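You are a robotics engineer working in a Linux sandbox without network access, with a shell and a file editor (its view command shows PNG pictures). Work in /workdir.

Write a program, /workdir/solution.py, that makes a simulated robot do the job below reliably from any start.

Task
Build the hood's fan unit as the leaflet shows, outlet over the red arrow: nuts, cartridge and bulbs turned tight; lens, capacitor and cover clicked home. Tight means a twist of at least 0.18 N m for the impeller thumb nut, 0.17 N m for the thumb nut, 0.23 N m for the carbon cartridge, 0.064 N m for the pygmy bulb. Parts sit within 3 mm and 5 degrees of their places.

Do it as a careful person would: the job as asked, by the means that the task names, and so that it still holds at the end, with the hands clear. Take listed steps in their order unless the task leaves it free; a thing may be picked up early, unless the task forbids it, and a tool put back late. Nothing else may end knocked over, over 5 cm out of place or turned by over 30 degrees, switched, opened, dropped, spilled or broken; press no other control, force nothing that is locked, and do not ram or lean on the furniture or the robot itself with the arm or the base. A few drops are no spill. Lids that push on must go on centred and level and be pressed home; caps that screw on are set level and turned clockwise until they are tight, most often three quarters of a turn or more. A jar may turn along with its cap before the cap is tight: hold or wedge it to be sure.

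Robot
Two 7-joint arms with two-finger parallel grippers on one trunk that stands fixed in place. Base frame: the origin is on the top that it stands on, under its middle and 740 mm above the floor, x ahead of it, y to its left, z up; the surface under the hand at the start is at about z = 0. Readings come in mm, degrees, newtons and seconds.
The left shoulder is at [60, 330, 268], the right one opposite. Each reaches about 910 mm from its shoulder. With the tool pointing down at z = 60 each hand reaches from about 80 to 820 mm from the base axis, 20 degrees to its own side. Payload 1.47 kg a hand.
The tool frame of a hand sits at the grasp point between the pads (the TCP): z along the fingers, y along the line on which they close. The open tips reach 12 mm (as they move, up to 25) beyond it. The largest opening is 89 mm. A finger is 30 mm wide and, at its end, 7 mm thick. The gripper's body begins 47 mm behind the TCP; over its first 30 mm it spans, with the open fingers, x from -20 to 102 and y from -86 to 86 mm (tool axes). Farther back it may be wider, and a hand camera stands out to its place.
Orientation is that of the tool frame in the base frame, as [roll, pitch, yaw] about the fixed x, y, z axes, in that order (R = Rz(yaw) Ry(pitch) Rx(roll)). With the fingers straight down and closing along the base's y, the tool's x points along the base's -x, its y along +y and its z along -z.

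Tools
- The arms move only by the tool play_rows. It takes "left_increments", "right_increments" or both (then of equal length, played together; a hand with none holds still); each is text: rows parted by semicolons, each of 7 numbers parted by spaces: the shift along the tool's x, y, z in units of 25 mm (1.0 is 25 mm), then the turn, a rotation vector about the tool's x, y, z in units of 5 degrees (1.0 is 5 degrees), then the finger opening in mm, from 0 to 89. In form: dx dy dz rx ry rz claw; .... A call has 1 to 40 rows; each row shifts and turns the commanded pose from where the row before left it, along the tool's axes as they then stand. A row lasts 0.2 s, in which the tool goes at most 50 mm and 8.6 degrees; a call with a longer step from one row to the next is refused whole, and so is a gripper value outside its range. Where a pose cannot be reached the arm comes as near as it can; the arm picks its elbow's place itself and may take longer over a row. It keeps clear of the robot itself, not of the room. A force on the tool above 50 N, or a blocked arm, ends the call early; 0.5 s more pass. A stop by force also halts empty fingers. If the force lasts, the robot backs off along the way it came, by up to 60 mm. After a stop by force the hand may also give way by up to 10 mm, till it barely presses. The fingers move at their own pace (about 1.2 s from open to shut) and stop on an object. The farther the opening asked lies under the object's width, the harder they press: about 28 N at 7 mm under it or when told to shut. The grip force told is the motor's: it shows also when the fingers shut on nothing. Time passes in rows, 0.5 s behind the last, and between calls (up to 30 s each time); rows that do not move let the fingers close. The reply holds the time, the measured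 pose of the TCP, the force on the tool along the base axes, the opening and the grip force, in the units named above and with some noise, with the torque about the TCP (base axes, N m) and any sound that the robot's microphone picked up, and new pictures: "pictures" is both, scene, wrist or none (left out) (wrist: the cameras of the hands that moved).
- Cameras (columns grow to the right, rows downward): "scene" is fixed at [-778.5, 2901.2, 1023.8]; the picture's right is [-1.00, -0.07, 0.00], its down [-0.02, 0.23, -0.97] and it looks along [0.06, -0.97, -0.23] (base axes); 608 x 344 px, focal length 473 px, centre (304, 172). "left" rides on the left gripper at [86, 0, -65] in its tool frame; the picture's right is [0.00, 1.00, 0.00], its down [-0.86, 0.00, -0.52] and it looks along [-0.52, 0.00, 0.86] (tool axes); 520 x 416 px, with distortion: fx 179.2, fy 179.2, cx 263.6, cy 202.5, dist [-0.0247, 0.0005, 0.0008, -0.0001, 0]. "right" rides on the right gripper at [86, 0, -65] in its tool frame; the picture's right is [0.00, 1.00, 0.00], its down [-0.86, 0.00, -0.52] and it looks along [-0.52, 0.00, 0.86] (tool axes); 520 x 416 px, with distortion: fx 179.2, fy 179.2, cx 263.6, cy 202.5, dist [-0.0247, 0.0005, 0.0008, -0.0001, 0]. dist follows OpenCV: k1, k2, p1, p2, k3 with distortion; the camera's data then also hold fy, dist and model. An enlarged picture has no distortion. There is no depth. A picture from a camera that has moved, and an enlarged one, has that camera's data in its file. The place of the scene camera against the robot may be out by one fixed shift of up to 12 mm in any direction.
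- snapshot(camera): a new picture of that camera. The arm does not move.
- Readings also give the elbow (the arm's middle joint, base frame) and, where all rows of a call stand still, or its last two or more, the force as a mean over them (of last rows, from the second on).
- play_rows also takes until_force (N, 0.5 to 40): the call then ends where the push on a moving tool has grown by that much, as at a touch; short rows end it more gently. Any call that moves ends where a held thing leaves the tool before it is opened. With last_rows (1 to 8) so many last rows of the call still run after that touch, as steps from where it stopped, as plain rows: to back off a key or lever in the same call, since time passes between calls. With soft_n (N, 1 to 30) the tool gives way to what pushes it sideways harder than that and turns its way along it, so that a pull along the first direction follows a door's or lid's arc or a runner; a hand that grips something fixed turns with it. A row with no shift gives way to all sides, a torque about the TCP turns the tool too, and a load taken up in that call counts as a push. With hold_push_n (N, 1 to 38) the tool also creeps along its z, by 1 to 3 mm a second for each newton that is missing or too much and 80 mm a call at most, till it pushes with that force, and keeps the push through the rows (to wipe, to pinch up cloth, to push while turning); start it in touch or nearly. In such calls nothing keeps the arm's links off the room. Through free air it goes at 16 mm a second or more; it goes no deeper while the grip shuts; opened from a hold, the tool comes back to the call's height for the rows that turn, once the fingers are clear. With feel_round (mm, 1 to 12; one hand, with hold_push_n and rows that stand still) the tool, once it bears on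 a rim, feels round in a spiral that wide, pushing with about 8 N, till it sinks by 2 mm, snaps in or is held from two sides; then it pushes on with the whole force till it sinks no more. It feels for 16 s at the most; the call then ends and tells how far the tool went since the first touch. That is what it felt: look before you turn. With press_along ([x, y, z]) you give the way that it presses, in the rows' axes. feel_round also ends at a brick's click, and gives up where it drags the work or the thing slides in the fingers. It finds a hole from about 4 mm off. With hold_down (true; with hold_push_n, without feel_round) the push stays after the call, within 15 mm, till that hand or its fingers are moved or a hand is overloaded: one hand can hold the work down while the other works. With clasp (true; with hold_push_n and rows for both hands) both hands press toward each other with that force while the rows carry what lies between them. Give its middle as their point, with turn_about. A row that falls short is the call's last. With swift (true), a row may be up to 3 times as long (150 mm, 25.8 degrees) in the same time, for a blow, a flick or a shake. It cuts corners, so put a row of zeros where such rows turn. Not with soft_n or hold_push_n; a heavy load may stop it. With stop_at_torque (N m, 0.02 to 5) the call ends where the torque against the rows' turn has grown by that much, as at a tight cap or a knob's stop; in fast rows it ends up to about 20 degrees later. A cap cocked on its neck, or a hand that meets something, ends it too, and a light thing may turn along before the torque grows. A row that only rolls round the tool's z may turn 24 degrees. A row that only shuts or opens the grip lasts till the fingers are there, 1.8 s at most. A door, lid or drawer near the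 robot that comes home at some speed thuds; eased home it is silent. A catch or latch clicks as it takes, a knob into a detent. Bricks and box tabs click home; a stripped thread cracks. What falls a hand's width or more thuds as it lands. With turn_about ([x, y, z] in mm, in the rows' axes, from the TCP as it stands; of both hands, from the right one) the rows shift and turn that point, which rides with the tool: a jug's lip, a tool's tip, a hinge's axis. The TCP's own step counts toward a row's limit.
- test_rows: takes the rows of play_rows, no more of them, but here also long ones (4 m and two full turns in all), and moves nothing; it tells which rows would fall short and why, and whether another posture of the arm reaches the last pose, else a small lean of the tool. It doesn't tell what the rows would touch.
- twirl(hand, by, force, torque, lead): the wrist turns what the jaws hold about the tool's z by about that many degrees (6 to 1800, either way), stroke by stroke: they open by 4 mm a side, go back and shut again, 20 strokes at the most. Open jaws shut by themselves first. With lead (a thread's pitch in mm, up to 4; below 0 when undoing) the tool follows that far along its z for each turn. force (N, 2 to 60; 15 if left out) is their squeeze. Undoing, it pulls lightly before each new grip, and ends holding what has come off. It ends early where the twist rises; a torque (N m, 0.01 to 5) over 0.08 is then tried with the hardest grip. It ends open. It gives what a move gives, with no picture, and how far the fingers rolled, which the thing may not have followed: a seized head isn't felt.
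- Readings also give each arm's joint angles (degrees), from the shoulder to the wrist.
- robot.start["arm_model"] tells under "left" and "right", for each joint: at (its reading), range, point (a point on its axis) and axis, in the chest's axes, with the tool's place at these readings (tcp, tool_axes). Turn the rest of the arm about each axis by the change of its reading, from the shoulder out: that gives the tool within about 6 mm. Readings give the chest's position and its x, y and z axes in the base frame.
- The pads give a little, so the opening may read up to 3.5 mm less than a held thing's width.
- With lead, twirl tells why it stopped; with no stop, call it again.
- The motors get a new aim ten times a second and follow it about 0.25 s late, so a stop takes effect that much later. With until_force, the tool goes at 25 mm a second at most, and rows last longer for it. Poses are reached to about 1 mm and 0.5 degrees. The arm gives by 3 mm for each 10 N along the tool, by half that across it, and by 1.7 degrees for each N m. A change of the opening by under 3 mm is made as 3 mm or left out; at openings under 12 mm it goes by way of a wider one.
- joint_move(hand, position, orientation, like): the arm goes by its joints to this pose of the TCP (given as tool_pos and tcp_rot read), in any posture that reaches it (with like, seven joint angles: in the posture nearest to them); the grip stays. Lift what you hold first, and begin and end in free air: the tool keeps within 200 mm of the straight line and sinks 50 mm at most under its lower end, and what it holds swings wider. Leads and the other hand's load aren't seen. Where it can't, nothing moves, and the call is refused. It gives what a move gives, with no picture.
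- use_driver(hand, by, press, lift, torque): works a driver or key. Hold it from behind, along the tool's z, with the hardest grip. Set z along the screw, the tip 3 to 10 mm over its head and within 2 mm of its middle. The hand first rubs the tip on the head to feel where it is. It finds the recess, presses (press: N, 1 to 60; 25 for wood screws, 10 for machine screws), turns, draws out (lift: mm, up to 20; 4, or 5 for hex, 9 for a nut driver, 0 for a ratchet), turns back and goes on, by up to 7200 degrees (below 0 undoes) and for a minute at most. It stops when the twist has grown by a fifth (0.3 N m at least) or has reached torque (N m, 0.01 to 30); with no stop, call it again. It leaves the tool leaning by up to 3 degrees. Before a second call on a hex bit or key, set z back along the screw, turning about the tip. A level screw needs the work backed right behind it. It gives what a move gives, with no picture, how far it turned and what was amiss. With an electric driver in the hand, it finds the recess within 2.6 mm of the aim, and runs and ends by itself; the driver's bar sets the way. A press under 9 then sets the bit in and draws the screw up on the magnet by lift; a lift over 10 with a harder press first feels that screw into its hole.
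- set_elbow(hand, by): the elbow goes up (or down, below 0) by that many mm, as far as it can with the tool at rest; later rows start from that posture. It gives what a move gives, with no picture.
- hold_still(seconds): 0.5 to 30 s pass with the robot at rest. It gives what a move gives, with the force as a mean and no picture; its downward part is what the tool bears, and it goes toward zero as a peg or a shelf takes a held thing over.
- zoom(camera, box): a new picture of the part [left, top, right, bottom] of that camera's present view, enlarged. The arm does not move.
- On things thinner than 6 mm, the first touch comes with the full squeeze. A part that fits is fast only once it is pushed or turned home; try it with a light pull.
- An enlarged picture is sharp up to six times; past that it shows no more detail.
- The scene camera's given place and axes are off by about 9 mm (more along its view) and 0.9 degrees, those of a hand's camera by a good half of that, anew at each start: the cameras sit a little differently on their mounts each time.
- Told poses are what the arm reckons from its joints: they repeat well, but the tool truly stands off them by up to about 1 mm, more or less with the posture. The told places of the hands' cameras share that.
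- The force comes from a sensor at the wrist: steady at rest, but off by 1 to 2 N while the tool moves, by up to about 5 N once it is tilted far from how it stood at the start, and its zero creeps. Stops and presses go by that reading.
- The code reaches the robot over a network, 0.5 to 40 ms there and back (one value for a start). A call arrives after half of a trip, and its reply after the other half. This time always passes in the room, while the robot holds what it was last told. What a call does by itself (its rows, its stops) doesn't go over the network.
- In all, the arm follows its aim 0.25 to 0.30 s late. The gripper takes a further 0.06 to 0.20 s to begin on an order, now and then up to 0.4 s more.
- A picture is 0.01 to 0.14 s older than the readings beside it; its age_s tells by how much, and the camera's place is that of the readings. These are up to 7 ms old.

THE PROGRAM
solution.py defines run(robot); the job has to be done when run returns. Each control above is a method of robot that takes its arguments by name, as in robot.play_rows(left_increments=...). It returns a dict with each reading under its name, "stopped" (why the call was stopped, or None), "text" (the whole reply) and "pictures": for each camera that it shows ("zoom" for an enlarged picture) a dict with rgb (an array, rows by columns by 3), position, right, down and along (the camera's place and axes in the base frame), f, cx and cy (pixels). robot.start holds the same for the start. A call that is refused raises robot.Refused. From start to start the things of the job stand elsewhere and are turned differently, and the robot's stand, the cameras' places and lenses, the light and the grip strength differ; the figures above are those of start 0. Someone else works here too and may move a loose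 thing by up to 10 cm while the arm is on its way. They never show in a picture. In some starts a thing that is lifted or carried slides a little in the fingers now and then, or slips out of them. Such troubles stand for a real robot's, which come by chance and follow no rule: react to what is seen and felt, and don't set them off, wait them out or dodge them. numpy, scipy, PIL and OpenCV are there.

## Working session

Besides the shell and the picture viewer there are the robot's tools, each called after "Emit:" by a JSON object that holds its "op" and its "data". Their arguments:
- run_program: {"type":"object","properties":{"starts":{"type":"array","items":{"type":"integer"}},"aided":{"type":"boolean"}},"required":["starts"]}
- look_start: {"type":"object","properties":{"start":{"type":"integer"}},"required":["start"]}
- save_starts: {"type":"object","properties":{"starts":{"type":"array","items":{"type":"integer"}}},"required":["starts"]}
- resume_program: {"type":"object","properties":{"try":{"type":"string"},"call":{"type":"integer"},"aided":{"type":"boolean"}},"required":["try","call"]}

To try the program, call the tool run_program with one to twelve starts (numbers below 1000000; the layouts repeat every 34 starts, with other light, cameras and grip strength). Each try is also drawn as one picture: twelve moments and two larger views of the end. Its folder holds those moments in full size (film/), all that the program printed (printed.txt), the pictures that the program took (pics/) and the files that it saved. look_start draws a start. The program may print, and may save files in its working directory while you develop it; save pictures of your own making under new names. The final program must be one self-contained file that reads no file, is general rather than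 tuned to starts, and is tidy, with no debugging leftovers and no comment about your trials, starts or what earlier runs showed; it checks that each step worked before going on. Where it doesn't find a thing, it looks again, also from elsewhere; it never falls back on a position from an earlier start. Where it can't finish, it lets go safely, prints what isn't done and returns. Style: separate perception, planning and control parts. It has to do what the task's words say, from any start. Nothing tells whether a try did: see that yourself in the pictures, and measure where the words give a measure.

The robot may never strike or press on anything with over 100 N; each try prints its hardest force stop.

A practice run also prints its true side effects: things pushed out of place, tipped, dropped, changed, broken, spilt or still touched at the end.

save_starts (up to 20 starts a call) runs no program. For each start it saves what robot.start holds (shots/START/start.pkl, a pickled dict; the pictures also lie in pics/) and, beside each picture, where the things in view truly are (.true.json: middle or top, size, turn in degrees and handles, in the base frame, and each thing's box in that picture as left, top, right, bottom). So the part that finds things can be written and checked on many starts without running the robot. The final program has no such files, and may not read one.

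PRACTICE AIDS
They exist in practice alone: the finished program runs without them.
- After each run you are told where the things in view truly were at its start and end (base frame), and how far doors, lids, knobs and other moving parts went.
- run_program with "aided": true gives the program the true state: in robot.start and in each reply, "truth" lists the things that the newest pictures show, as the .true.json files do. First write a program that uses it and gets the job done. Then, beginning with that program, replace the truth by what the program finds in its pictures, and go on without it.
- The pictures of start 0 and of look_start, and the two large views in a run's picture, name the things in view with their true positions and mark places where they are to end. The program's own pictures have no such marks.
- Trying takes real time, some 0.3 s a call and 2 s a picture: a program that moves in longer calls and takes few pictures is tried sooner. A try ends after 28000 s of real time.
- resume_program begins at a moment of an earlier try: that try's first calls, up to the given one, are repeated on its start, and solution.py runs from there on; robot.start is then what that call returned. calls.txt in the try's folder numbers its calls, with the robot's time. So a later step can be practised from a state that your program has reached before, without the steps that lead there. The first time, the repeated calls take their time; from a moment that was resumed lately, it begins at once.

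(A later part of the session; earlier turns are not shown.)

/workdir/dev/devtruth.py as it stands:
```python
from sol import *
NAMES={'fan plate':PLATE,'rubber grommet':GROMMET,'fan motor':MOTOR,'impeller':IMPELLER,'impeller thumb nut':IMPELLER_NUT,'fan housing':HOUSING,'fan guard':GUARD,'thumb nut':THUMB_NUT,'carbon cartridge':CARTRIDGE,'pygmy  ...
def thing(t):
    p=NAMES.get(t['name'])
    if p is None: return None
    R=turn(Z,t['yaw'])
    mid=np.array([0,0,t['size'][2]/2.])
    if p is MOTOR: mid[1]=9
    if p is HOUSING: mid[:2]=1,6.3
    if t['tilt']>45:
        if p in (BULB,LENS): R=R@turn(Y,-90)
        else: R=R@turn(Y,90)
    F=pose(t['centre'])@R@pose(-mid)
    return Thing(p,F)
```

```bash
cd /workdir && ls && wc -l src/*.py && cat dev/build.py && cat dev/dbg.py
```

```text
dev
pics
runs
shots
solution.py
src
start0
v
   266 src/a_geometry.py
   280 src/b_parts.py
   488 src/c_perception.py
   105 src/d_kinematics.py
   332 src/e_planning.py
   180 src/f_control.py
   618 src/h_job.py
  2269 total
import glob,sys
s=''.join(open(f).read() for f in sorted(glob.glob('/workdir/src/?_*.py')))
open('/workdir/dev/sol.py','w').write(s)
if 'final' in sys.argv: open('/workdir/solution.py','w').write(s)
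import os
os.environ['OMP_NUM_THREADS']='1'
import sol, pickle, time, resource, traceback
from devtruth import *
np.set_printoptions(precision=2,suppress=True,linewidth=200)
N=[0]; CALLS=[0]; CLOCK=[0]; T0=time.time()
def log(*a):
    print('[%d %.0f]'%(CALLS[0],CLOCK[0]),*[round(float(x),3) if isinstance(x,(float,np.floating)) else x for x in a],flush=True)
sol.log=log
_fit=sol.fit_edges
def draw(p,things,others,motion):
    im=(255*(p.rgb[...,::-1]/255.)**0.7).astype(np.uint8).copy()
    pts,_=sol.visible_edges(p,[Thing(t.part,motion@t.frame) for t in things],others)
    for u,v in p.project(pts)[0]: im[int(v+.5),int(u+.5)]=(0,255,0)
    return im[::-1,::-1]
def fit(pictures,things,pivot,freedom,spreads=FINE,others=(),**k):
    f=_fit(pictures,things,pivot,freedom,spreads,others,**k)
    if SAVE[0] and len(pictures)<=2 and spreads is not SEARCH:
        for p in pictures:
            N[0]+=1; cv2.imwrite('f_c%04d_%03d_%s.jpg'%(CALLS[0],N[0],things[0].part.name.replace(' ','')),draw(p,things,others,f.motion),[1,88])
    return f
SAVE=[True]
sol.fit_edges=fit
_call=sol.Link.call
def call(self,tool,**k):
    CALLS[0]+=1
    try: r=_call(self,tool,**k)
    except sol.Trouble as e:
        CALLS[0]-=1; log("REFUSED",str(e)[:200]); raise
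    CLOCK[0]=r.get('clock',CLOCK[0])
    if r.get('truth'): self.truth=r['truth']
    h=[x for x in r['text'].split('\n') if 'heard' in x]
    if h: log('HEARD',h)
    s=r.get('stopped')
    if s and 'as much as was asked' not in s and 'torque' not in s and 'twist' not in s: log('STOPPED',s)
    return r
sol.Link.call=call
def extra(r): return [x for x in r['text'].split('\n') if not x.startswith(('left_','right_','chest','clock','truth'))]
def _ids():
    d={'P'+k:v for k,v in vars(sol).items() if isinstance(v,sol.Part)}; d['ROUND']=sol.ROUND
    d.update({'S'+s.name:s for s in sol.STEPS})
    for k,p in list(d.items()):
        if isinstance(p,sol.Part): d.update({k+'g%d'%i:g for i,g in enumerate(p.grasps+p.last_resorts)})
    return d
def link(job): return job.pilot.link
def save(job):
    L=link(job); ids={id(v):k for k,v in _ids().items()}; ids[id(L.robot)]='robot'
    class P(pickle.Pickler):
        def persistent_id(self,o): return ids.get(id(o))
    r=L.readings; L.readings={k:v for k,v in r.items() if k!='pictures'}
    P(open('state_%d.pkl'%CALLS[0],'wb')).dump(job); L.readings=r
def restore(robot,run,call):
    import glob
    ids=_ids(); ids['robot']=robot
    class U(pickle.Unpickler):
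        def persistent_load(self,k): return ids[k]
    CALLS[0]=call
    return U(open('/workdir/runs/%s/state_%d.pkl'%(run,call),'rb')).load()
def show(arm,tag,r=None):
    log(tag,'t',arm.link.readings['clock'],arm.tool[:3,3],'yaw',heading(arm.tool[:2,0]),'F',arm.reading('ft_force'),'T',arm.link.readings[arm.hand+'_ft_torque'],'w',arm.width,arm.reading('grasp_force'),'j7',arm.joints[6],*(extra(r) if r else []))
def snap(arm,points,border,name):
    p=arm.look_at(points,border); cv2.imwrite('s_c%d_%s.jpg'%(CALLS[0],name),(255*(p.rgb[::-1,::-1,::-1]/255.)**0.7).astype(np.uint8)); return p
_jfit=sol.Job.fit
UNTIL=[None]
class Enough(Exception): pass
def jfit(self,seat):
    if seat in self.world.mounted: return
    if seat.name==UNTIL[0]: raise Enough()
    save(self); log('#### SAVED before',seat.name,'real %.0f cpu %.0f mem %d'%(time.time()-T0,time.process_time(),resource.getrusage(0).ru_maxrss/1024))
    return _jfit(self,seat)
sol.Job.fit=jfit
def full(robot,until=None):
    UNTIL[0]=until
    try: sol.run(robot)
    except Enough: pass
    except Exception: print(traceback.format_exc())
    log('END real %.0f cpu %.0f mem %d'%(time.time()-T0,time.process_time(),resource.getrusage(0).ru_maxrss/1024))
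def resume(robot,run,call,until=None):
    UNTIL[0]=until
    job=restore(robot,run,call); job.pilot.take_stock=lambda:None
    _s=save
    try:
        sol.Pilot.take_stock=lambda self:None; sol.Job.make_room=lambda self:None; del job.pilot.take_stock
        job.run()
    except Enough: pass
    except Exception: print(traceback.format_exc())
    log('END real %.0f cpu %.0f mem %d'%(time.time()-T0,time.process_time(),resource.getrusage(0).ru_maxrss/1024))
```

```bash
cd /workdir && cat src/a_geometry.py src/b_parts.py
```

```text
import itertools
import math
from collections import Counter
from dataclasses import dataclass, field
from functools import cached_property, lru_cache, partial

import cv2
import numpy as np
from scipy import ndimage
from scipy.spatial import ConvexHull, cKDTree
from scipy.spatial.transform import Rotation

# =============================================================================
# Geometry: poses (4 x 4 matrices; mm and degrees) and solids
# =============================================================================

X, Y, Z = np.eye(3)


def unit(v):
    v = np.asarray(v, float)
    return v / np.maximum(np.linalg.norm(v, axis=-1, keepdims=True), 1e-12)


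def wrap(angle, period=360.0):
    return (angle + period / 2) % period - period / 2


def pose(position=(0, 0, 0), rotation=None):
    result = np.eye(4)
    result[:3, 3] = position
    if rotation is not None:
        result[:3, :3] = rotation
    return result


def shift(x=0.0, y=0.0, z=0.0):
    return pose((x, y, z))


def turn(axis, angle):
    """The pose turned by `angle` about `axis` through the origin."""
    x, y, z = unit(axis)
    k = np.array([[0, -z, y], [z, 0, -x], [-y, x, 0]])
    a = np.radians(angle)
    return pose(rotation=np.eye(3) + np.sin(a) * k + (1 - np.cos(a)) * k @ k)


def twist(vector):
    """The pose for a shift (first three numbers) and a rotation vector (last three)."""
    result = turn(vector[3:], np.linalg.norm(vector[3:]))
    result[:3, 3] = vector[:3]
    return result


def rotation_vector(frame):
    return Rotation.from_matrix(frame[:3, :3]).as_rotvec(degrees=True)


def inverse(frame):
    return pose(-frame[:3, :3].T @ frame[:3, 3], frame[:3, :3].T)


def apply(frame, points):
    return np.asarray(points, float) @ frame[:3, :3].T + frame[:3, 3]


def heading(vector):
    return np.degrees(np.arctan2(vector[1], vector[0]))


def angle_between(a, b):
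    return np.degrees(np.arccos(np.clip(unit(a) @ unit(b), -1, 1)))


def polar(radius, angle):
    return radius * np.cos(np.radians(angle)), radius * np.sin(np.radians(angle))


def sample_count(length):
    return int(np.clip(length / 1.5, 3, 90))


def line(a, b):
    """Points and tangents along a straight edge."""
    a, b = np.array(a, float), np.array(b, float)
    n = sample_count(np.linalg.norm(b - a))
    return a + (np.arange(n)[:, None] + 0.5) / n * (b - a), np.tile(unit(b - a), (n, 1))


def circle(x, y, z, radius, span=(0, 360)):
    """Points and tangents along a level circle or arc."""
    n = sample_count(max(np.radians(span[1] - span[0]) * radius, 24))
    a = np.radians(span[0] + (np.arange(n) + 0.5) / n * (span[1] - span[0]))
    points = np.stack([x + radius * np.cos(a), y + radius * np.sin(a), np.full(n, z)], 1)
    return points, np.stack([-np.sin(a), np.cos(a), np.zeros(n)], 1)


def outline(corners):
    return [line(a, b) for a, b in zip(corners, [*corners[1:], corners[0]])]


def prism_distance(across, along):
    return np.hypot(np.maximum(across, 0), np.maximum(along, 0)) + np.minimum(np.maximum(across, along), 0)


class Round:
    """An upright cylinder, cone or tube, or a sector of one.

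    `rims` names the rims that show as edges: top, bottom, and the same for the bore in capitals.
    """

    def __init__(self, radius, z0, z1, at=(0, 0), bore=0.0, top=None, span=(0, 360), rims="tbT"):
        self.radius, self.z0, self.z1, self.at = radius, z0, z1, np.array(at, float)
        self.bore, self.top, self.span, self.rims = bore, radius if top is None else top, span, rims

    def distance(self, points):
        dx, dy, z = points[..., 0] - self.at[0], points[..., 1] - self.at[1], points[..., 2]
        r = np.hypot(dx, dy)
        slope = (self.top - self.radius) / (self.z1 - self.z0)
        across = (r - self.radius - slope * (np.clip(z, self.z0, self.z1) - self.z0)) / np.hypot(1, slope)
        if self.bore:
            across = np.maximum(across, self.bore - r)
        if self.span != (0, 360):
            off = np.abs(wrap(np.degrees(np.arctan2(dy, dx)) - np.mean(self.span))) - np.ptp(self.span) / 2
            across = np.maximum(across, r * np.sin(np.radians(np.clip(off, -90, 90))))
        return prism_distance(across, np.maximum(self.z0 - z, z - self.z1))

    def edges(self, eye):
        rims = {"t": (self.z1, self.top), "b": (self.z0, self.radius),
                "T": (self.z1, self.bore), "B": (self.z0, self.bore)}
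        found = [circle(*self.at, *rims[key], self.span) for key in self.rims if rims[key][1]]
        slope = (self.top - self.radius) / (self.z1 - self.z0)
        ratio = (self.radius + slope * (eye[2] - self.z0)) / max(np.linalg.norm(eye[:2] - self.at), 1e-6)
        if abs(ratio) < 1 and self.z1 - self.z0 > 3.5:
            for side in (-1, 1):
                a = heading(eye[:2] - self.at) + side * np.degrees(np.arccos(ratio))
                if (a - self.span[0]) % 360 <= np.ptp(self.span):
                    found.append(line([*(self.at + polar(self.radius, a)), self.z0],
                                      [*(self.at + polar(self.top, a)), self.z1]))
        return found

    def bounds(self):
        r = max(self.radius, self.top)
        return [*(self.at - r), self.z0], [*(self.at + r), self.z1]


class Scroll:
    """An upright wall whose outer radius changes evenly with the angle."""

    def __init__(self, span, radii, thickness, height):
        self.span, self.radii, self.thickness, self.height = span, radii, thickness, height

    def radius(self, angle):
        return np.interp(angle, self.span, self.radii)

    def distance(self, points):
        r, middle = np.hypot(points[..., 0], points[..., 1]), np.mean(self.span)
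        off = wrap(np.degrees(np.arctan2(points[..., 1], points[..., 0])) - middle)
        across = np.abs(r - self.radius(middle + off) + self.thickness / 2) - self.thickness / 2
        beyond = r * np.sin(np.radians(np.clip(np.abs(off) - np.ptp(self.span) / 2, -90, 90)))
        return prism_distance(np.maximum(across, beyond), np.abs(points[..., 2] - self.height / 2) - self.height / 2)

    def edges(self, eye):
        angles, found = np.linspace(*self.span, 130), []
        for inset, z in itertools.product((0, self.thickness), (0, self.height)):
            points = np.stack([*polar(self.radius(angles) - inset, angles), np.full(len(angles), z)], 1)
            found.append((points, unit(np.gradient(points, axis=0))))
        return found

    def bounds(self):
        r = max(self.radii)
        return [-r, -r, 0], [r, r, self.height]


class Block:
    """A box. `rims` names the edges that show: top, bottom and vertical."""

    def __init__(self, size, z0, z1, at=(0, 0), yaw=0.0, rims="tbv"):
        self.half = np.array([size[0], size[1], z1 - z0]) / 2
        self.frame = shift(*at, (z0 + z1) / 2) @ turn(Z, yaw)
        self.back, self.rims = inverse(self.frame), rims

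    def distance(self, points):
        d = np.abs(apply(self.back, points)) - self.half
        return prism_distance(prism_distance(d[..., 0], d[..., 1]), d[..., 2])

    def corners(self, level):
        return apply(self.frame, np.array([[1, 1, level], [-1, 1, level], [-1, -1, level], [1, -1, level]]) * self.half)

    def edges(self, eye):
        top, bottom = self.corners(1), self.corners(-1)
        kinds = {"t": outline(top), "b": outline(bottom), "v": [line(a, b) for a, b in zip(top, bottom)]}
        return [edge for key in self.rims for edge in kinds[key]]

    def bounds(self):
        corners = np.r_[self.corners(1), self.corners(-1)]
        return corners.min(0), corners.max(0)


class Hull:
    """The convex hull of some corners. Its distance errs on the near side."""

    def __init__(self, corners):
        self.corners = np.array(corners, float)
        self.planes = np.unique(ConvexHull(self.corners).equations.round(6), axis=0)

    def distance(self, points):
        return (self.planes[:, :3] @ points.T + self.planes[:, 3:]).max(0)

    def edges(self, eye):
        return []

    def bounds(self):
        return self.corners.min(0), self.corners.max(0)


class Shape:
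    """A union of solids, with flat marks on it. A clear shape hides nothing."""

    def __init__(self, solids, marks=(), clear=False):
        self.solids, self.marks, self.clear = list(solids), list(marks), clear
        bounds = np.array([solid.bounds() for solid in self.solids])
        self.low, self.high = bounds[:, 0].min(0), bounds[:, 1].max(0)
        self.middle = (self.low + self.high) / 2
        self.reach = np.linalg.norm(self.high - self.low) / 2

    def distance(self, points):
        return np.min([solid.distance(points) for solid in self.solids], axis=0)

    @cached_property
    def surface(self):
        """Points all over the surface, a few millimetres apart."""
        found = []
        for solid in self.solids:
            low, high = np.array(solid.bounds(), float)
            step = np.clip(np.sort(high - low)[1] / 30, 2.5, 7.0)
            axes = [np.linspace(a, b, int((b - a) / step) + 2) for a, b in zip(low, high)]
            grid = np.stack(np.meshgrid(*axes), -1).reshape(-1, 3)
            grid = grid[np.abs(solid.distance(grid)) < 0.55 * step]
            slope = np.stack([solid.distance(grid + 0.1 * e) - solid.distance(grid - 0.1 * e) for e in (X, Y, Z)], 1)
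            found.append(grid - solid.distance(grid)[:, None] * unit(slope))
        points = np.concatenate(found)
        return points[self.distance(points) > -1.0]

    def edges(self, eye):
        found = [edge for solid in self.solids for edge in solid.edges(eye)] + self.marks
        return np.concatenate([e[0] for e in found]), np.concatenate([e[1] for e in found])

    def hides(self, points, eye, margin=-0.15):
        """Whether the shape, grown by `margin`, stands between each point and the eye."""
        rays = unit(eye - points)
        nearest = np.einsum("ij,ij->i", self.middle - points, rays)
        miss = np.linalg.norm(points + rays * nearest[:, None] - self.middle, axis=1)
        along = np.maximum(nearest - self.reach - abs(margin), 0.5)
        end = np.minimum(nearest + self.reach + abs(margin), np.linalg.norm(eye - points, axis=1))
        hidden = np.zeros(len(points), bool)
        live = np.flatnonzero((miss < self.reach + abs(margin)) & (along < end))
        for step in range(60):
            if not len(live):
                break
            gap = self.distance(points[live] + rays[live] * along[live, None]) - margin
            hidden[live[gap < 0]] = True
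            along[live] += np.maximum(gap, 0.5 + 0.05 * step)
            live = live[(gap >= 0) & (along[live] < end[live])]
        return hidden


# =============================================================================
# Models: the hand, the parts, and where the leaflet puts them
# =============================================================================

FULL_OPENING = 89.0
FINGER_HALF_WIDTH = 15.0
CAMERA = pose((86, 0, -65), np.array([[0, 1, 0], [-0.856, 0, -0.517], [-0.517, 0, 0.856]]).T)


def finger_reach(opening):
    """How far the fingertips stand beyond the TCP."""
    return np.sqrt(55.0 ** 2 - (opening / 2 - 9) ** 2) - 29.5


@lru_cache(maxsize=None)
def hand_shape(opening):
    """The gripper and its camera in the tool frame."""
    def slab(half_width, profile):
        return Hull([(x, y, z) for x in (-half_width, half_width) for y, z in profile])

    def box(x, y, z):
        return Hull(list(itertools.product(x, y, z)))

    pad, tip = opening / 2, finger_reach(opening)
    knuckle, rise = 56 + 0.35 * opening, -36 - 0.36 * max(opening, 15)
    finger = [(pad, tip), (pad + 7, tip), (pad + 15, tip - 18), (pad + 15, tip - 43), (pad, tip - 43)]
    linkage = [(pad + 2, tip - 41), (pad + 16, tip - 41), (knuckle, rise), (knuckle, rise - 14), (52, -88), (10, -52)]
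    solids = [slab(half_width, [(side * y, z) for y, z in profile])
              for side in (-1, 1) for half_width, profile in ((FINGER_HALF_WIDTH, finger), (13, linkage))]
    solids.append(Hull([(a * x, b * 52, z) for a in (-1, 1) for b in (-1, 1) for x, z in ((23, -47), (38, -157))]))
    solids.append(Hull([(*polar(46, a), z) for a in range(0, 360, 45) for z in (-157, -215)]))
    solids.append(box((-57, -25), (-18, 18), (-122, -82)))
    camera = [box((74, 111), (-14, 14), (-99, -61)), box((30, 100), (-8, 8), (-132, -94))]
    return Shape(solids + camera), Shape(solids)


@dataclass(eq=False)
class Grasp:
    frame: np.ndarray   # the tool in the part's frame
    width: float        # of the part between the pads
    opening: float      # of the fingers on the way there
    cost: float = 0.0


def pinch(frame, width, low, pitch=0.0, x=0.0, play=16.0, cost=0.0):
    """Two grasps, with the camera either way, that close along the y axis of `frame`.

    The hand comes down that frame's z axis, leaning by `pitch` toward its x axis. The fingertips
    end with their middle at `x` and their lowest corner at the height `low`.
    """
    tips = shift(x, 0, low + FINGER_HALF_WIDTH * abs(np.sin(np.radians(pitch))))
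    tool = frame @ tips @ turn(Y, pitch) @ shift(z=finger_reach(width)) @ turn(Y, 180)
    return [Grasp(tool @ turn(Z, flip), width, min(width + play, FULL_OPENING), cost) for flip in (0, 180)]


def squat_grasps(width, low):
    """Grasps on an upright round part: from straight above or, at a cost, leaning."""
    return [grasp for pitch, x in ((0, 0), (15, -6), (30, -7), (45, -8))
            for grasp in pinch(pose(), width, low, pitch, x, cost=pitch / 5)]


def slender_grasps(width, low):
    """Grasps on a round part that may stand or lie."""
    grasps = pinch(pose(), width, low + 7)
    for pitch in (30, 45, 60, 90):
        x = FINGER_HALF_WIDTH * np.cos(np.radians(pitch)) - width / 2 + 2
        grasps += pinch(pose(), width, low, pitch, x, play=20, cost=1.0)
    return grasps


def cramped_grasps(width, low, places, cost=0.0):
    """Grasps with hardly any play on a lying round part, at these places (height on its axis, pitch)."""
    return [grasp for z, pitch in places
            for grasp in pinch(shift(z=z) @ turn(Y, 90), width, low, pitch, play=6.5, cost=cost + abs(pitch) / 15)]


def pressing(top):
    """The fingertips, a little apart, on the middle of a part's top."""
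    leaning = [grasp for pitch, x in ((15, -13), (30, -12), (45, -10), (60, -7))
               for grasp in pinch(pose(), 11, top, pitch, x, play=0, cost=3 + pitch / 6)]
    return pinch(pose(), 11, top, play=0)[:1] + leaning


def spins(count):
    return [turn(Z, 360 * i / count) for i in range(count)]


@dataclass(eq=False)
class Part:
    name: str
    shape: Shape
    colours: dict = field(default_factory=dict)                # its main colour, and the solids that show others
    symmetry: list = field(default_factory=lambda: spins(1))   # poses that leave the part as it is
    grasps: list = field(default_factory=list)
    rests: list = field(default_factory=lambda: [pose()])      # how it can stand or lie on the table
    last_resorts: list = field(default_factory=list)           # grasps for where there is no room for the others
    squeeze: float = 9.0                                       # how far under its width the fingers aim
    ends_alike: bool = False                                   # whether its outline leaves open which end is up


@dataclass(eq=False)
class Thing:
    """A part at a place in the base frame."""
    part: Part
    frame: np.ndarray

    @property
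    def middle(self):
        return apply(self.frame, self.part.shape.middle)

    def surface(self):
        return apply(self.frame, self.part.shape.surface)

    def hides(self, points, eye, margin):
        back = inverse(self.frame)
        return self.part.shape.hides(apply(back, points), apply(back, eye), margin)


def lying(radius, length):
    return shift(-length / 2, 0, radius) @ turn(Y, 90)


ROUND = spins(24)
PLATE_TOP = 12.0
FAN = np.array([-45.0, 28.0])
STUDS = [FAN + polar(36, angle) for angle in (90, 210, 330)]
RODS = [FAN + (side * 89, 0) for side in (-1, 1)]
LAMP, TERMINAL, CLIP = np.array([112.0, 28.0]), np.array([-90.0, -90.0]), np.array([30.0, -90.0])
SOCKETS = [LAMP + (0, side * 35) for side in (-1, 1)]
ARROW = [(-117, 102.5, PLATE_TOP), (-87, 102.5, PLATE_TOP), (-102, 121, PLATE_TOP)]

PLATE = Part("plate", Shape(
    [Block((300, 250), 4, PLATE_TOP, rims="t"), Block((41, 121), PLATE_TOP, 20, LAMP, rims="tv"),
     Block((45, 29), PLATE_TOP, 23.3, TERMINAL, rims="tv"), Round(16.7, PLATE_TOP, 26, CLIP, bore=13),
     Hull([*ARROW, *(ARROW - 6 * Z)]),
     *[Round(3, PLATE_TOP, 32, at, rims="b") for at in STUDS],
     *[Round(2.9, PLATE_TOP, 120, at, rims="b") for at in RODS],
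     *[Round(12.4, 20, 40, at, bore=7.5) for at in SOCKETS]],
    [*[circle(*(TERMINAL + (x, y)), 24.5, 2.85) for x in (-13, 0, 13) for y in (-7, 7)],
     *outline(ARROW)]),
    {"pale": None, "dark": 3, "red": 4},
    grasps=[grasp for y in (-40, 40) for grasp in pinch(shift(*(LAMP + (0, y))) @ turn(Z, 90), 41, 13.5)])

GROMMET = Part("grommet", Shape([Round(8.9, 0, 9, bore=3.5)]), {"orange": None}, ROUND, squat_grasps(17.8, 1.8),
               squeeze=7.5)

MOTOR = Part("motor", Shape(
    [Round(26.1, 0, 36.6, rims="b"), Round(9, 36.6, 39.4), Round(3, 39.4, 60, rims="b"),
     *[Round(8.75, 0, 2.8, polar(36, angle), bore=3.58, rims="tT") for angle in (90, 210, 330)]],
    [circle(0, 0, 8.4, 26.2), circle(0, 0, 28.6, 26.2)]),
    {"pale": None}, spins(3),
    [grasp for angle in range(0, 60, 15) for pitch in (0, -17, 17, -32, 32)
     for grasp in pinch(turn(Z, angle), 52.2, 13.5, pitch, cost=abs(pitch) / 8)])

IMPELLER = Part("impeller", Shape(
    [Round(55, 33.5, 36, bore=43.8), Round(54, 0, 3.5, rims="b"), Round(53, 3.5, 33.5, bore=45, rims=""),
     Round(10.55, 3.5, 8.35, bore=3.5)]),
    {"grey": None}, ROUND,
    [grasp for pitch in (0, -17, 17, -32, 32)
     for grasp in pinch(shift(y=48.2), 13.6, 12, pitch, play=14, cost=abs(pitch) / 8)])

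IMPELLER_NUT = Part("impeller nut", Shape([Round(7.8, 0, 16.2, rims="b"), Round(12.7, 16.2, 27.1)]),
                    {"red": None}, ROUND, squat_grasps(25.2, 13))

VOLUTE = Scroll((-180, 122), (80.9, 66.85), 4, 90)
HOUSING = Part("housing", Shape(
    [VOLUTE, Block((4, 89.5), 0, 90, (-78.9, 44.75), rims="tb"), Block((4, 38.5), 0, 90, (-34.2, 70.25)),
     Block((48.7, 28.1), 87, 90, (-56.55, 75.45), rims="t"),
     *[Round(8.65, 0, 90, (side * 89, 0), bore=3.6) for side in (-1, 1)]]),
    {"dark": None},
    grasps=[grasp for pitch in (0, -20, 20) for wall, low, cost in (
        (shift(-78.9, 38) @ turn(Z, 90), 62, 0), (turn(Z, -237) @ shift(y=VOLUTE.radius(-150) - 2.7), 73, 4),
        (turn(Z, -197) @ shift(y=VOLUTE.radius(-110) - 2.7), 75, 4))
        for grasp in pinch(wall, 4.5, low, pitch, play=11, cost=cost + abs(pitch) / 8)])

GUARD = Part("guard", Shape(
    [Round(81.8, 0, 4.1, rims="t"), Round(11.9, 0, 21, rims="t"),
     *[Round(10.9, 0, 4.1, (side * 89, 0), bore=4.05, rims="tT") for side in (-1, 1)]], [circle(0, 0, 4.1, 51.8)]),
    {"dark": None}, spins(2),
    [grasp for angle in range(0, 180, 15) for pitch, x in ((0, 0), (-25, 7), (25, -7))
     for grasp in pinch(turn(Z, angle), 23.8, 6.5, pitch, x, cost=abs(pitch) / 6)[:1]])

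THUMB_NUT = Part("thumb nut", Shape([Round(12.5, 5.3, 16.8, bore=3.2), Round(7.5, 0, 5.3, rims="")]),
                 {"yellow": None}, ROUND, squat_grasps(25, 2.8))

CARTRIDGE = Part("cartridge", Shape(
    [Round(60.1, 0, 22.1), Block((55.7, 12.1), 22.1, 39.5, rims="tv")], [circle(0, 0, 22.1, 55.7)]),
    {"dark": None, "blue": 1}, spins(2),
    [pinch(pose(), 12.1, 24.5, pitch, cost=abs(pitch) / 4)[0] for pitch in (0, -20, 20)])


BULB = Part("bulb", Shape(
    [Round(6.8, 4, 21.7, rims=""), Round(3, 0, 4, top=6.8, rims=""), Round(7.5, 21.7, 29.6, top=13, rims="b"),
     Round(13, 29.6, 47, rims=""), Round(13, 47, 54.2, top=10.3, rims="t"), Round(10.3, 54.2, 57, top=3, rims="")]),
    {"pale": None}, ROUND, slender_grasps(26, 23), [lying(13, 57)],
    cramped_grasps(26, -5.5, [(39, 0), (30, -20), (48, 20), (30, -40), (48, 40), (55, 0)])
    + cramped_grasps(13.6, -3.8, [(5, 0), (-3, 0), (5, -20), (-5, -20), (-3, -40), (18, 40)], cost=2.0)
    + pinch(shift(z=28.5) @ turn(Y, 90) @ turn(Z, 90), 57, -5.5, play=9, cost=4.0))

NESTS = [shift(x, 0, 4) for x in (-28, 28)]   # where bulbs stand in their holder
HOLDER = Part("bulb holder", Shape([Block((100, 40), 0, 20)], [circle(nest[0, 3], 0, 20, 7.85) for nest in NESTS]),
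              {"beige": None}, spins(2))

CAPACITOR = Part("capacitor", Shape([Round(12.4, 0, 51)]), {"blue": None}, ROUND, slender_grasps(24.8, 20),
                 [pose(), lying(12.4, 51)],
                 cramped_grasps(24.8, -5.5, [(z, pitch) for z in (15, 36) for pitch in (0, -20, 20, -40, 40)]), ends_alike=True)

COVER = Part("cover", Shape([Block((53.1, 37.2), 0, 21.5)]), {"yellow": None}, spins(2),
             [grasp for angle, width in ((0, 37.2), (90, 53.1)) for pitch, x in ((0, 0), (15, 0), (30, 0), (45, 3), (60, 0))
              for grasp in pinch(turn(Z, angle), width, 3, pitch, x, play=16 - pitch / 10, cost=pitch / 15)])


def lens_grasps():
    """Across its width from the closed side, or across its height by a corner."""
    grasps = [grasp for x in (0, 20, 40) for grasp in pinch(turn(Z, 90), 50, 48, 0, x, cost=x / 15)]
    flanks = [shift(z=38) @ turn(Y, side * 90) @ turn(Z, 90) for side in (-1, 1)]
    for flank in flanks:
        grasps += pinch(flank, 76, 0, cost=1.0)
    for pitch in (30, 45, 60):
        grasps += pinch(turn(Z, 90), 50, 39, pitch, 44, cost=3.0)
        for flank in flanks:
            grasps += pinch(flank, 76, -6, pitch, 47, cost=1.0)
    return grasps


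LENS = Part("lens", Shape([Block((50, 130), 0, 76)], clear=True), {"pale": None}, spins(2), lens_grasps(),
            [pose(), shift(-38, 0, 25) @ turn(Y, 90), shift(0, 38, 65) @ turn(X, 90)], ends_alike=True)

BOARD = [(-210, -96, 3), (210, -96, 3), (210, 70, 265), (-210, 70, 265)]
LEAFLET = Part("leaflet", Shape([Hull([*BOARD, *(BOARD + 10 * Y)])], outline(BOARD)), {"pale": None})
BURNER = Part("burner crown", Shape([Round(30, 0, 14)]), {"yellow": None}, ROUND)   # not to be taken for the cover


@dataclass(frozen=True)
class Thread:
    twist: float   # N m that make it tight
    pitch: float
    pace: float    # degrees a row while it runs free
    snug: float    # N m at which it no longer does
    step: float    # degrees at a time from there on


@dataclass(eq=False)
class Seat:
    """Where a part belongs on the plate."""
    name: str
    part: Part
    frame: np.ndarray      # in the plate's frame
    entry: float           # how far above it the part first meets its guide
    gap: float = 2.6       # how far above it the part may be let go, to sink or be turned or pressed home
    thread: Thread = None
    push: float = 0.0      # the force that presses it home
    clicks: bool = False


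NUT = partial(Thread, pitch=1.0, pace=23.5, snug=0.11, step=5.0)
SNAP = {"gap": 5.0, "push": 30.0, "clicks": True}

STEPS = [
    *[Seat(f"grommet {i + 1}", GROMMET, shift(*at, PLATE_TOP), 20, 9.0, push=8.0) for i, at in enumerate(STUDS)],
    Seat("motor", MOTOR, shift(*FAN, 21), 11),
    Seat("impeller", IMPELLER, shift(*FAN, 60.3), 21, 9.0),
    Seat("impeller nut", IMPELLER_NUT, shift(*FAN, 68.6), 13, 7.8, NUT(0.18)),
    Seat("housing", HOUSING, shift(*FAN, PLATE_TOP), 108),
    Seat("guard", GUARD, shift(*FAN, 102), 18),
    *[Seat(f"thumb nut {i + 1}", THUMB_NUT, shift(*at, 106), 14, 7.8, NUT(0.17)) for i, at in enumerate(RODS)],
    Seat("cartridge", CARTRIDGE, shift(*FAN, 106.8), 17.2, 4.5, Thread(0.23, 3.0, 4.0, 0.13, 1.5)),
    *[Seat(f"bulb {i + 1}", BULB, shift(*at, 22.5), 17.5, 7.8, Thread(0.064, 2.8, 8.0, 0.07, 3.0))
      for i, at in enumerate(SOCKETS)],
    Seat("cover", COVER, shift(*TERMINAL, PLATE_TOP), 13, **SNAP),
    Seat("capacitor", CAPACITOR, shift(*CLIP, PLATE_TOP), 14, **SNAP),
    Seat("lens", LENS, shift(*LAMP, PLATE_TOP), 66, **SNAP),
]

# What stands on the table at the start. Each group is sought in what those before it leave unexplained.
STOCK = [{LEAFLET: 1, HOUSING: 1, GUARD: 1, CARTRIDGE: 1, IMPELLER: 1},
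         {MOTOR: 1, LENS: 1, HOLDER: 1, BURNER: 1, COVER: 1, CAPACITOR: 1},
         {BULB: 2, IMPELLER_NUT: 1, THUMB_NUT: 2, GROMMET: 3}]
```

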